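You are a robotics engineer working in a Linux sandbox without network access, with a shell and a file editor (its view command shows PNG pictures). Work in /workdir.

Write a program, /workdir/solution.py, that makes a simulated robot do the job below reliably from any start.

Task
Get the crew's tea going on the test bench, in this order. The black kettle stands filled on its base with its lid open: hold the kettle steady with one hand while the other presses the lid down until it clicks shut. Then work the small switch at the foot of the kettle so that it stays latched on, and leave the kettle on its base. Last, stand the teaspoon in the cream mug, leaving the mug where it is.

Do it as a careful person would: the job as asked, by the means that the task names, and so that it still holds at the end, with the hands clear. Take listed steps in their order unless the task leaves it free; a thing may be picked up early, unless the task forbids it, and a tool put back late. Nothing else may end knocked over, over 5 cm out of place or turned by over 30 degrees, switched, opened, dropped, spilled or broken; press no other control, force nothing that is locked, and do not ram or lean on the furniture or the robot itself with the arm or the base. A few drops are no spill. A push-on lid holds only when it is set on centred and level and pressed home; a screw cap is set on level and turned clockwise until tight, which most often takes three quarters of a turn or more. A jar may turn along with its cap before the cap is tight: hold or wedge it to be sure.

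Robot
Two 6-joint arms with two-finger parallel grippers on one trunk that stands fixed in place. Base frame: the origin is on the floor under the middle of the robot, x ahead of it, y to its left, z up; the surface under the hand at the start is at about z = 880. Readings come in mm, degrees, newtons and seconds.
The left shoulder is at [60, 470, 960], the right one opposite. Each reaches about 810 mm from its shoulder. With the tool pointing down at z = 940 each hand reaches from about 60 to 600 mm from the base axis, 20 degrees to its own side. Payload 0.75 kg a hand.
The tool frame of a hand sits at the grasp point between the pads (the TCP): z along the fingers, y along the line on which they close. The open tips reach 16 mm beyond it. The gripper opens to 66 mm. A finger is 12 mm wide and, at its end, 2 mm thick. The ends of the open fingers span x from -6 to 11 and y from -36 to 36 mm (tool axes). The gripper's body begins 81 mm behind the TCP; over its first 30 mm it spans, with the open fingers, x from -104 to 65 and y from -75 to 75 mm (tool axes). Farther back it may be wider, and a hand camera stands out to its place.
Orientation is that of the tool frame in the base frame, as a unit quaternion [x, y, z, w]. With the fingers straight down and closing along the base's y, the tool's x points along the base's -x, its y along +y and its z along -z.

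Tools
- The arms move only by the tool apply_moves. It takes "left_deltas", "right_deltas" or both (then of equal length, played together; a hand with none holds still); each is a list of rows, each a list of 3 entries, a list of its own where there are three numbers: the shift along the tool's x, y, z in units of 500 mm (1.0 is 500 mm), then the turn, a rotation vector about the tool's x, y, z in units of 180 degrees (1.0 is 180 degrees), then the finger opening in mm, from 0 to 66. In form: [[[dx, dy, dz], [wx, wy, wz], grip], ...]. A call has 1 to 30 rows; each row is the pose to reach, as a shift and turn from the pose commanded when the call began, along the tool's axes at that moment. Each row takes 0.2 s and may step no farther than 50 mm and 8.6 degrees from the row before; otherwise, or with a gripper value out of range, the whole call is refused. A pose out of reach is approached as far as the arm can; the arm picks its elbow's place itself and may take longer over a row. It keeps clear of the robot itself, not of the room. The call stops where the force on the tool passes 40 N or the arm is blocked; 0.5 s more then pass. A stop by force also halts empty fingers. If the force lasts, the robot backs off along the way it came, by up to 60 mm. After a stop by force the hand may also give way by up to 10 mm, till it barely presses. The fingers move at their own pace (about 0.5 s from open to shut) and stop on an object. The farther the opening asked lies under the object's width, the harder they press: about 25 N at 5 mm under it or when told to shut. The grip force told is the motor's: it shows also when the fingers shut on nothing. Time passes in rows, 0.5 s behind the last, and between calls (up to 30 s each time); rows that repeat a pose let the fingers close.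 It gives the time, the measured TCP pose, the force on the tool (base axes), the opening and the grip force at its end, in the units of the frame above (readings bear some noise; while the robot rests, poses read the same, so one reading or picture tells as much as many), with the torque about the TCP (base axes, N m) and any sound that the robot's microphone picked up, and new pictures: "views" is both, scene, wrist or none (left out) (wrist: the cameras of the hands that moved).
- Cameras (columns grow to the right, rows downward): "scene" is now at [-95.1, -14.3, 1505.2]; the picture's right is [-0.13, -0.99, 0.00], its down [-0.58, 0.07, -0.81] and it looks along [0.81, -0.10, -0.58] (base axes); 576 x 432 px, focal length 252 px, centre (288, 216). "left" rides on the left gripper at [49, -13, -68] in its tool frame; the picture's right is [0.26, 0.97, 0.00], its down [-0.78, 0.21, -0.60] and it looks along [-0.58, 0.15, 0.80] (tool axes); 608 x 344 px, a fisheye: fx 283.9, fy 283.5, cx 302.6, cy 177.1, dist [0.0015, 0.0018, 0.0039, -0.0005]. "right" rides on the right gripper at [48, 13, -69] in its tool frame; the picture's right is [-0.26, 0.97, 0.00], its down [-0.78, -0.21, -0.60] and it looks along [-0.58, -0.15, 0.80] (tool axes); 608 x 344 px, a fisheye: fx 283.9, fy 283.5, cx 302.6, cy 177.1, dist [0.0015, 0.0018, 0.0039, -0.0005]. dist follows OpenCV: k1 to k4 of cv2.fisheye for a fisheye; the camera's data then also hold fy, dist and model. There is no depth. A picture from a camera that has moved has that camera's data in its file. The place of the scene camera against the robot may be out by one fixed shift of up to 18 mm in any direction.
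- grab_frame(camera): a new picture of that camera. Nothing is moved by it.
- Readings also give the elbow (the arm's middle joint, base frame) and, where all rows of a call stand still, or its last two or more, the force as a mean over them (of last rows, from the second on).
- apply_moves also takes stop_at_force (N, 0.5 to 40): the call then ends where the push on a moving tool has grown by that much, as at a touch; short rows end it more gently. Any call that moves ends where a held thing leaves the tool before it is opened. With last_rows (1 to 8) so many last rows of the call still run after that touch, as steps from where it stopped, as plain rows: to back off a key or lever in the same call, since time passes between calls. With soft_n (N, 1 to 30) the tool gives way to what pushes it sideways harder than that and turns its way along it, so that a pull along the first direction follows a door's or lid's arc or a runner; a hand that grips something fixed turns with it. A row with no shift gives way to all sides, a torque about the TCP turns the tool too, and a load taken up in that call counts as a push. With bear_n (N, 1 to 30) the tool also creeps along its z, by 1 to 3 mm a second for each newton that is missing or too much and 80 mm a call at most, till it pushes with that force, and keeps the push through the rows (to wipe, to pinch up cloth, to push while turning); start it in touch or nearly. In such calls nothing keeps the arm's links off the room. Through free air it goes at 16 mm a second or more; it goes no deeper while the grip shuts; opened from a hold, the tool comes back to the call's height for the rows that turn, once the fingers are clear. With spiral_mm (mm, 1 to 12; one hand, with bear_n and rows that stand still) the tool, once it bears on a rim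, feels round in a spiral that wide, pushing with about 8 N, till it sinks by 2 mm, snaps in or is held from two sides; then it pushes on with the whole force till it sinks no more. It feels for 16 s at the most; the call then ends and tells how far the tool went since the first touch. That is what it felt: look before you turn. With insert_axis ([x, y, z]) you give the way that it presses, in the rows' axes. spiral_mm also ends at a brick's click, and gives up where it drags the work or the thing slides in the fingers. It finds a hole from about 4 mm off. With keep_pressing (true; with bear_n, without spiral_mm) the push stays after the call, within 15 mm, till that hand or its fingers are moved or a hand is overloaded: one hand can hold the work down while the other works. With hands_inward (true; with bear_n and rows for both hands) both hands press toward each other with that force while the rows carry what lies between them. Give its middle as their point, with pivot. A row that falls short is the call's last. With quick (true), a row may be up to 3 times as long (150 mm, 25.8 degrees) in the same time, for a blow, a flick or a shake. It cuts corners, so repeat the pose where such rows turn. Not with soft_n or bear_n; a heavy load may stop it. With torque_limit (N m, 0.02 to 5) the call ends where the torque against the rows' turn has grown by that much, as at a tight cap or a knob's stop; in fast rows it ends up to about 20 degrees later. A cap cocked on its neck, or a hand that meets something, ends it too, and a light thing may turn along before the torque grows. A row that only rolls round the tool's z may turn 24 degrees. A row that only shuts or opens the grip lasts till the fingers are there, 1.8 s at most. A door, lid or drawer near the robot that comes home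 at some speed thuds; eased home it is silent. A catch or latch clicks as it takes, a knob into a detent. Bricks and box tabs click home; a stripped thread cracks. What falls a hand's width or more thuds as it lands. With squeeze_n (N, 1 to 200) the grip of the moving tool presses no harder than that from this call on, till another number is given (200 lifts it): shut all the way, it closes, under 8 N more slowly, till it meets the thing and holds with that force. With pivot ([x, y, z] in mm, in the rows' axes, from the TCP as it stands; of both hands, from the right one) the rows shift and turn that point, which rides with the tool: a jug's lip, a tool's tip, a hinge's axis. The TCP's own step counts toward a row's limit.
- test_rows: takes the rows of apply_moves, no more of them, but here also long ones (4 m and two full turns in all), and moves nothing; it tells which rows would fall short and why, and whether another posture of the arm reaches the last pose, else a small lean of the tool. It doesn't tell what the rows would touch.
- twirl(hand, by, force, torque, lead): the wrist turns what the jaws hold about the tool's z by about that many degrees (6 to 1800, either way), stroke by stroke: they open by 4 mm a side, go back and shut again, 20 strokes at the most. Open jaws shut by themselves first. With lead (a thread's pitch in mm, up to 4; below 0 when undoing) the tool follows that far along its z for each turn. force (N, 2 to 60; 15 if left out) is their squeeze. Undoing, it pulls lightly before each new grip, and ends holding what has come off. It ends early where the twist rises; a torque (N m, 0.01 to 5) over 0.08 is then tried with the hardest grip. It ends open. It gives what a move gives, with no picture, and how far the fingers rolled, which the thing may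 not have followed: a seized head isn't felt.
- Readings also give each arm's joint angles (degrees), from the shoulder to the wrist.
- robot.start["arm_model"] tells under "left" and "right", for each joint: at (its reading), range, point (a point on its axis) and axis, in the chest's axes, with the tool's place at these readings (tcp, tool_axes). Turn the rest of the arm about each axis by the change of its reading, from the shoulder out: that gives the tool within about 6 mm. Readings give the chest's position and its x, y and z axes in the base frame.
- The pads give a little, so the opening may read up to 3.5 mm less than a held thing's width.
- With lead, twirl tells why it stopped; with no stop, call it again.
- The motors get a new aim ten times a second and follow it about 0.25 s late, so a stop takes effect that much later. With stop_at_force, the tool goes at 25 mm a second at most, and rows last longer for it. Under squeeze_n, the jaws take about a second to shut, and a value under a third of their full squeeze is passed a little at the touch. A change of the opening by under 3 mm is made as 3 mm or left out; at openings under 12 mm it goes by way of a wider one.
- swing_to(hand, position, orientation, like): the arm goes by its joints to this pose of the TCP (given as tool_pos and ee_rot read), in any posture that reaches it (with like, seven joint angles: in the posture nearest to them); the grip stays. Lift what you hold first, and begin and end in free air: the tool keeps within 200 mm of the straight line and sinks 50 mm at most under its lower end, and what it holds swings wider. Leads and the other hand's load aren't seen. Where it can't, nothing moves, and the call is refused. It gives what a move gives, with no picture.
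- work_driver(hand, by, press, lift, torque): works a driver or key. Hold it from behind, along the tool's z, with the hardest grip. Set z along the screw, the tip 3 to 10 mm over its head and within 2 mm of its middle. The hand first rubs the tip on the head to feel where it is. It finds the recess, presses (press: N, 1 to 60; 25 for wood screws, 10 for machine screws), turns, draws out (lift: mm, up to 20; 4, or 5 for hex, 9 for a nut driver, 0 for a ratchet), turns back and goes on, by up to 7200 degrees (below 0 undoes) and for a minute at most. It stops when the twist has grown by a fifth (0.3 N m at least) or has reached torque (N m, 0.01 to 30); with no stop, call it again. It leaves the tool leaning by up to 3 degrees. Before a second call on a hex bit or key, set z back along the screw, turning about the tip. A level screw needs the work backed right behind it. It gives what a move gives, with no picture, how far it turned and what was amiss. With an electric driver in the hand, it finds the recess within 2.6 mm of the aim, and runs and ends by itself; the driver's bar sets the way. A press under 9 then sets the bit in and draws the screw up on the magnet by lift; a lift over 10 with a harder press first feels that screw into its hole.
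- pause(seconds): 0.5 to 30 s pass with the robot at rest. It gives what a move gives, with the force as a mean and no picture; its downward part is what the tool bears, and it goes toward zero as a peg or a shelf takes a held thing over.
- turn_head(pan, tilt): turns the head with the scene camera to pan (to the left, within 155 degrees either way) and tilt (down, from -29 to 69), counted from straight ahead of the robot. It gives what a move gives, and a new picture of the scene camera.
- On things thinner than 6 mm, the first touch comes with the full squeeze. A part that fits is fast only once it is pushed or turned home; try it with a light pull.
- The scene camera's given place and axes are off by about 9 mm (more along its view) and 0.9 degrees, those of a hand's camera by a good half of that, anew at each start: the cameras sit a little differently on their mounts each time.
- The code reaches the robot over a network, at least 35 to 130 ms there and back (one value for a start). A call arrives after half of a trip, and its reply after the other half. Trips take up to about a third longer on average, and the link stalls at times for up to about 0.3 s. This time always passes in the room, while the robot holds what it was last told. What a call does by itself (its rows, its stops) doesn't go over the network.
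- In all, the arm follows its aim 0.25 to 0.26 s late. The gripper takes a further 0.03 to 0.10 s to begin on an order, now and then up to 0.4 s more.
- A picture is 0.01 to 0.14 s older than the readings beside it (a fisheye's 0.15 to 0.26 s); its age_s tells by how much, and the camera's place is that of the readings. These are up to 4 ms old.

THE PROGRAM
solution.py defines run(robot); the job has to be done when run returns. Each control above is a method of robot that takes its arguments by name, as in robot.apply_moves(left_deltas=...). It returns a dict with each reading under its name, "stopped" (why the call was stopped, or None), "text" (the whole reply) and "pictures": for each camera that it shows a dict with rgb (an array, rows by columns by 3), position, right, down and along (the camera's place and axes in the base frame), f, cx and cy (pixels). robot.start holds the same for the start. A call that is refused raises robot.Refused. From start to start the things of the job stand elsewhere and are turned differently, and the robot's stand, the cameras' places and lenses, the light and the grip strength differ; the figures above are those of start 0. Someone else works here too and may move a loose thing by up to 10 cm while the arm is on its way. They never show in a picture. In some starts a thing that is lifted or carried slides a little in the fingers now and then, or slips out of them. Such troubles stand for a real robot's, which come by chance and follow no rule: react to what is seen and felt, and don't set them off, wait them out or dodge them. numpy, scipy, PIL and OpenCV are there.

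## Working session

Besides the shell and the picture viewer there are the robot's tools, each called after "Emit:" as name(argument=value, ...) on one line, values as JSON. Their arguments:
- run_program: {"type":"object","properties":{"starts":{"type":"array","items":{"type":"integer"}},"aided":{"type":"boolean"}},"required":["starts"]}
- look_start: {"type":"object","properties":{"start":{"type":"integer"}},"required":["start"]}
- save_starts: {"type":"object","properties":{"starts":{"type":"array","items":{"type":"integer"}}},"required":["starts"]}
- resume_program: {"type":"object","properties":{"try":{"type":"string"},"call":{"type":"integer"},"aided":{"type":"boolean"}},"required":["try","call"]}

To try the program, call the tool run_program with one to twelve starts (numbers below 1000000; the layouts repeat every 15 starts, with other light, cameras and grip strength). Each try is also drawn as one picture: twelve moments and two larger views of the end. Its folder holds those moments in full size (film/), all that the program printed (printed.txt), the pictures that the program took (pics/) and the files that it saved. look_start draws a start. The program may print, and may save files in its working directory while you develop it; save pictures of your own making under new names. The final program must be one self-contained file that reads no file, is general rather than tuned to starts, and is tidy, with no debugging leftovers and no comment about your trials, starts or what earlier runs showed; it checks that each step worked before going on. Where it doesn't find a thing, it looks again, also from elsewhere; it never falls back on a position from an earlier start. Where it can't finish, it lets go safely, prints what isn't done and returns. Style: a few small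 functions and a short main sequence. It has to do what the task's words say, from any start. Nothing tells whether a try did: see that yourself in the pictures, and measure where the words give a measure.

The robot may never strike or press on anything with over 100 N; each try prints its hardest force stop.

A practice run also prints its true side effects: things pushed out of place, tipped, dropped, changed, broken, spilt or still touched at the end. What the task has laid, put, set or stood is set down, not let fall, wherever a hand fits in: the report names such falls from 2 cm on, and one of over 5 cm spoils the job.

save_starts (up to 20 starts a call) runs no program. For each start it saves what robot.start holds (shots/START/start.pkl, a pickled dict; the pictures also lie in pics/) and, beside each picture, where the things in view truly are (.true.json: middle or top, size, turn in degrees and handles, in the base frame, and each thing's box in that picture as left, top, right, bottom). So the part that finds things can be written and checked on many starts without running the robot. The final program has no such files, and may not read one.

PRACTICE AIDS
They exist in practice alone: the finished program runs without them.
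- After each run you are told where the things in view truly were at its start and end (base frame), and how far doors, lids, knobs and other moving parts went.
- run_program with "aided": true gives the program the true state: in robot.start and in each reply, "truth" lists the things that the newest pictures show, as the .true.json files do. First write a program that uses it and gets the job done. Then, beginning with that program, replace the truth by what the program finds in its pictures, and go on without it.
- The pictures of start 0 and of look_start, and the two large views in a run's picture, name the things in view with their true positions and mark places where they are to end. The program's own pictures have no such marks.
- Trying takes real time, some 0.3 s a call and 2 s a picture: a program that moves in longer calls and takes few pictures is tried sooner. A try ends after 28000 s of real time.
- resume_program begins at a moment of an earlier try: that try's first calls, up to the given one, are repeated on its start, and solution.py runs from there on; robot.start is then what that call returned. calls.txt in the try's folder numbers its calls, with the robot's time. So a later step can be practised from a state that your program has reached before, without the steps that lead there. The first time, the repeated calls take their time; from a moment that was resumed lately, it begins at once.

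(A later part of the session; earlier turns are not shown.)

View /workdir/runs/057_start187/film.png

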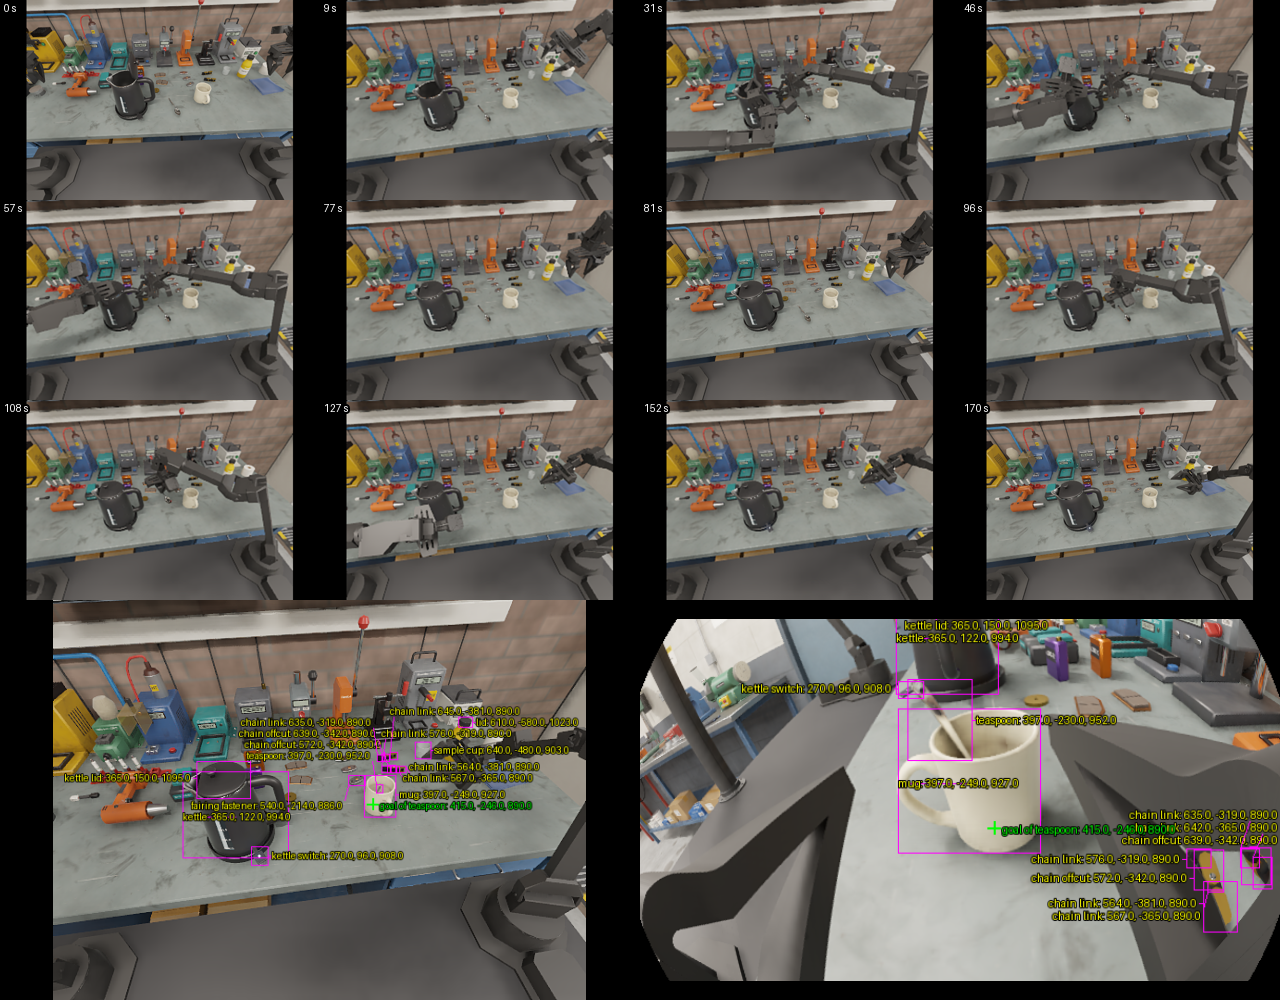

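View /workdir/runs/057_start185/film.png

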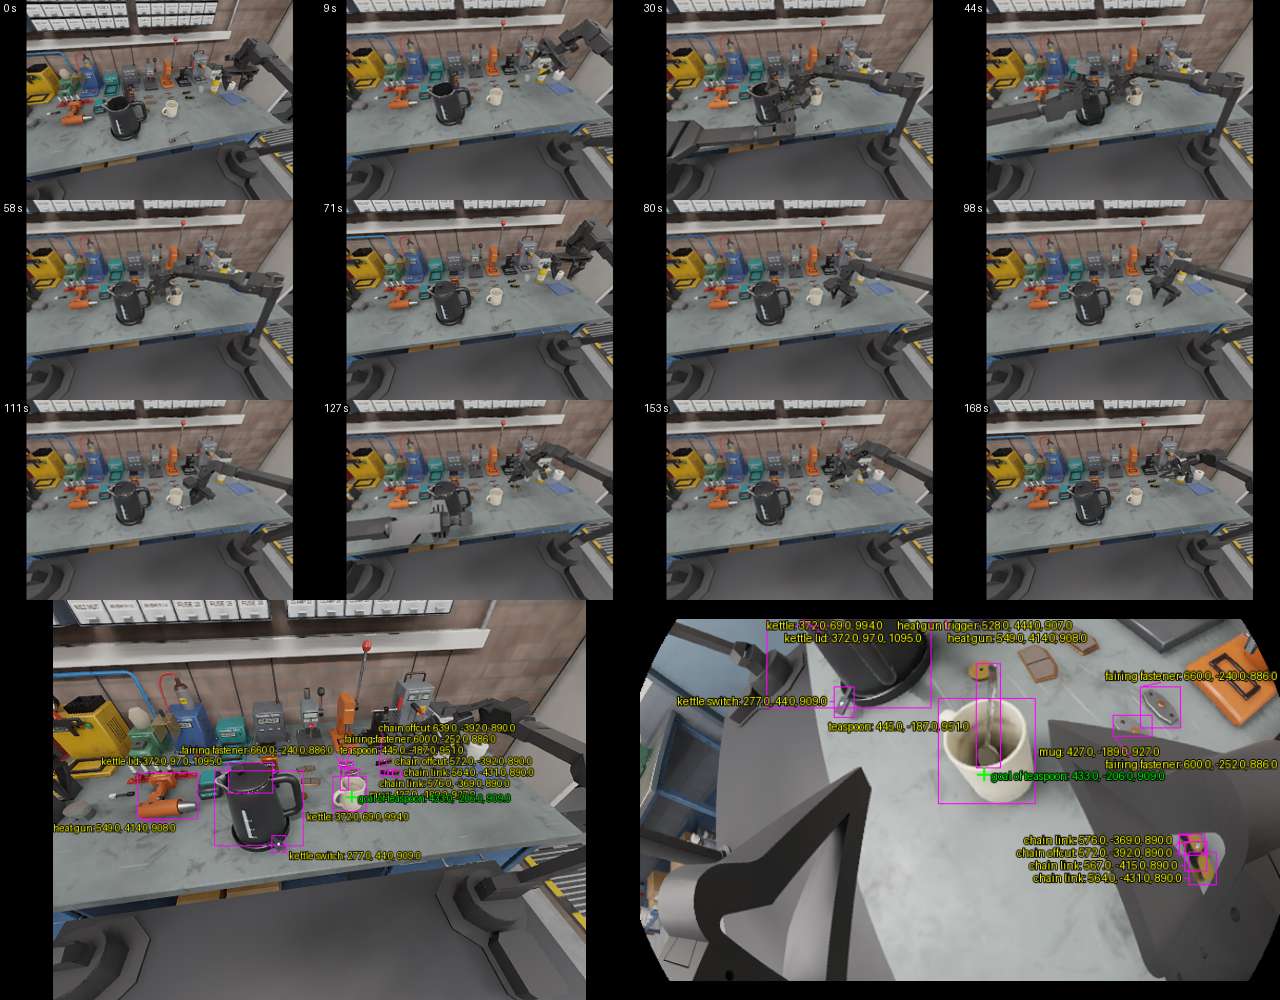

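```bash
cd /workdir && cmp solution.py /tmp/final_v9.py && echo same && grep -nE "open\(|pickle|truth|imwrite|\.save|#dbg|import os|np\.load" solution.py; python3 -m pyflakes solution.py 2>&1 | head; for r in 056_start149 056_start163 057_start185; do echo == $r; grep -n -iE "left the tool|click" runs/$r/calls.txt | cut -c1-200; done; head -c 600 runs/057_start185/calls.txt
```

```text
same
576:def fit_open(view, guess, spread):
python3.13: No module named pyflakes
== 056_start149
== 056_start163
== 057_start185
1 4.0 s turn_head
2 9.1 s apply_moves
3 12.6 s apply_moves
4 12.7 s grab_frame
5 15.1 s apply_moves
6 15.2 s grab_frame
7 18.1 s apply_moves
8 19.1 s apply_moves
9 23.8 s apply_moves
10 25.4 s apply_moves
11 25.5 s grab_frame
12 29.6 s apply_moves
13 29.6 s grab_frame
14 32.1 s apply_moves
15 32.1 s grab_frame
16 34.4 s apply_moves
17 36.5 s apply_moves
18 39.1 s apply_moves
19 44.1 s apply_moves
20 45.6 s apply_moves
21 47.0 s apply_moves
22 48.1 s apply_moves
23 49.1 s apply_moves
24 50.2 s apply_moves
25 51.2 s apply_moves
26 53.2 s apply_moves
27 58.3 s apply_moves
28 59.5 s apply_moves
29
```

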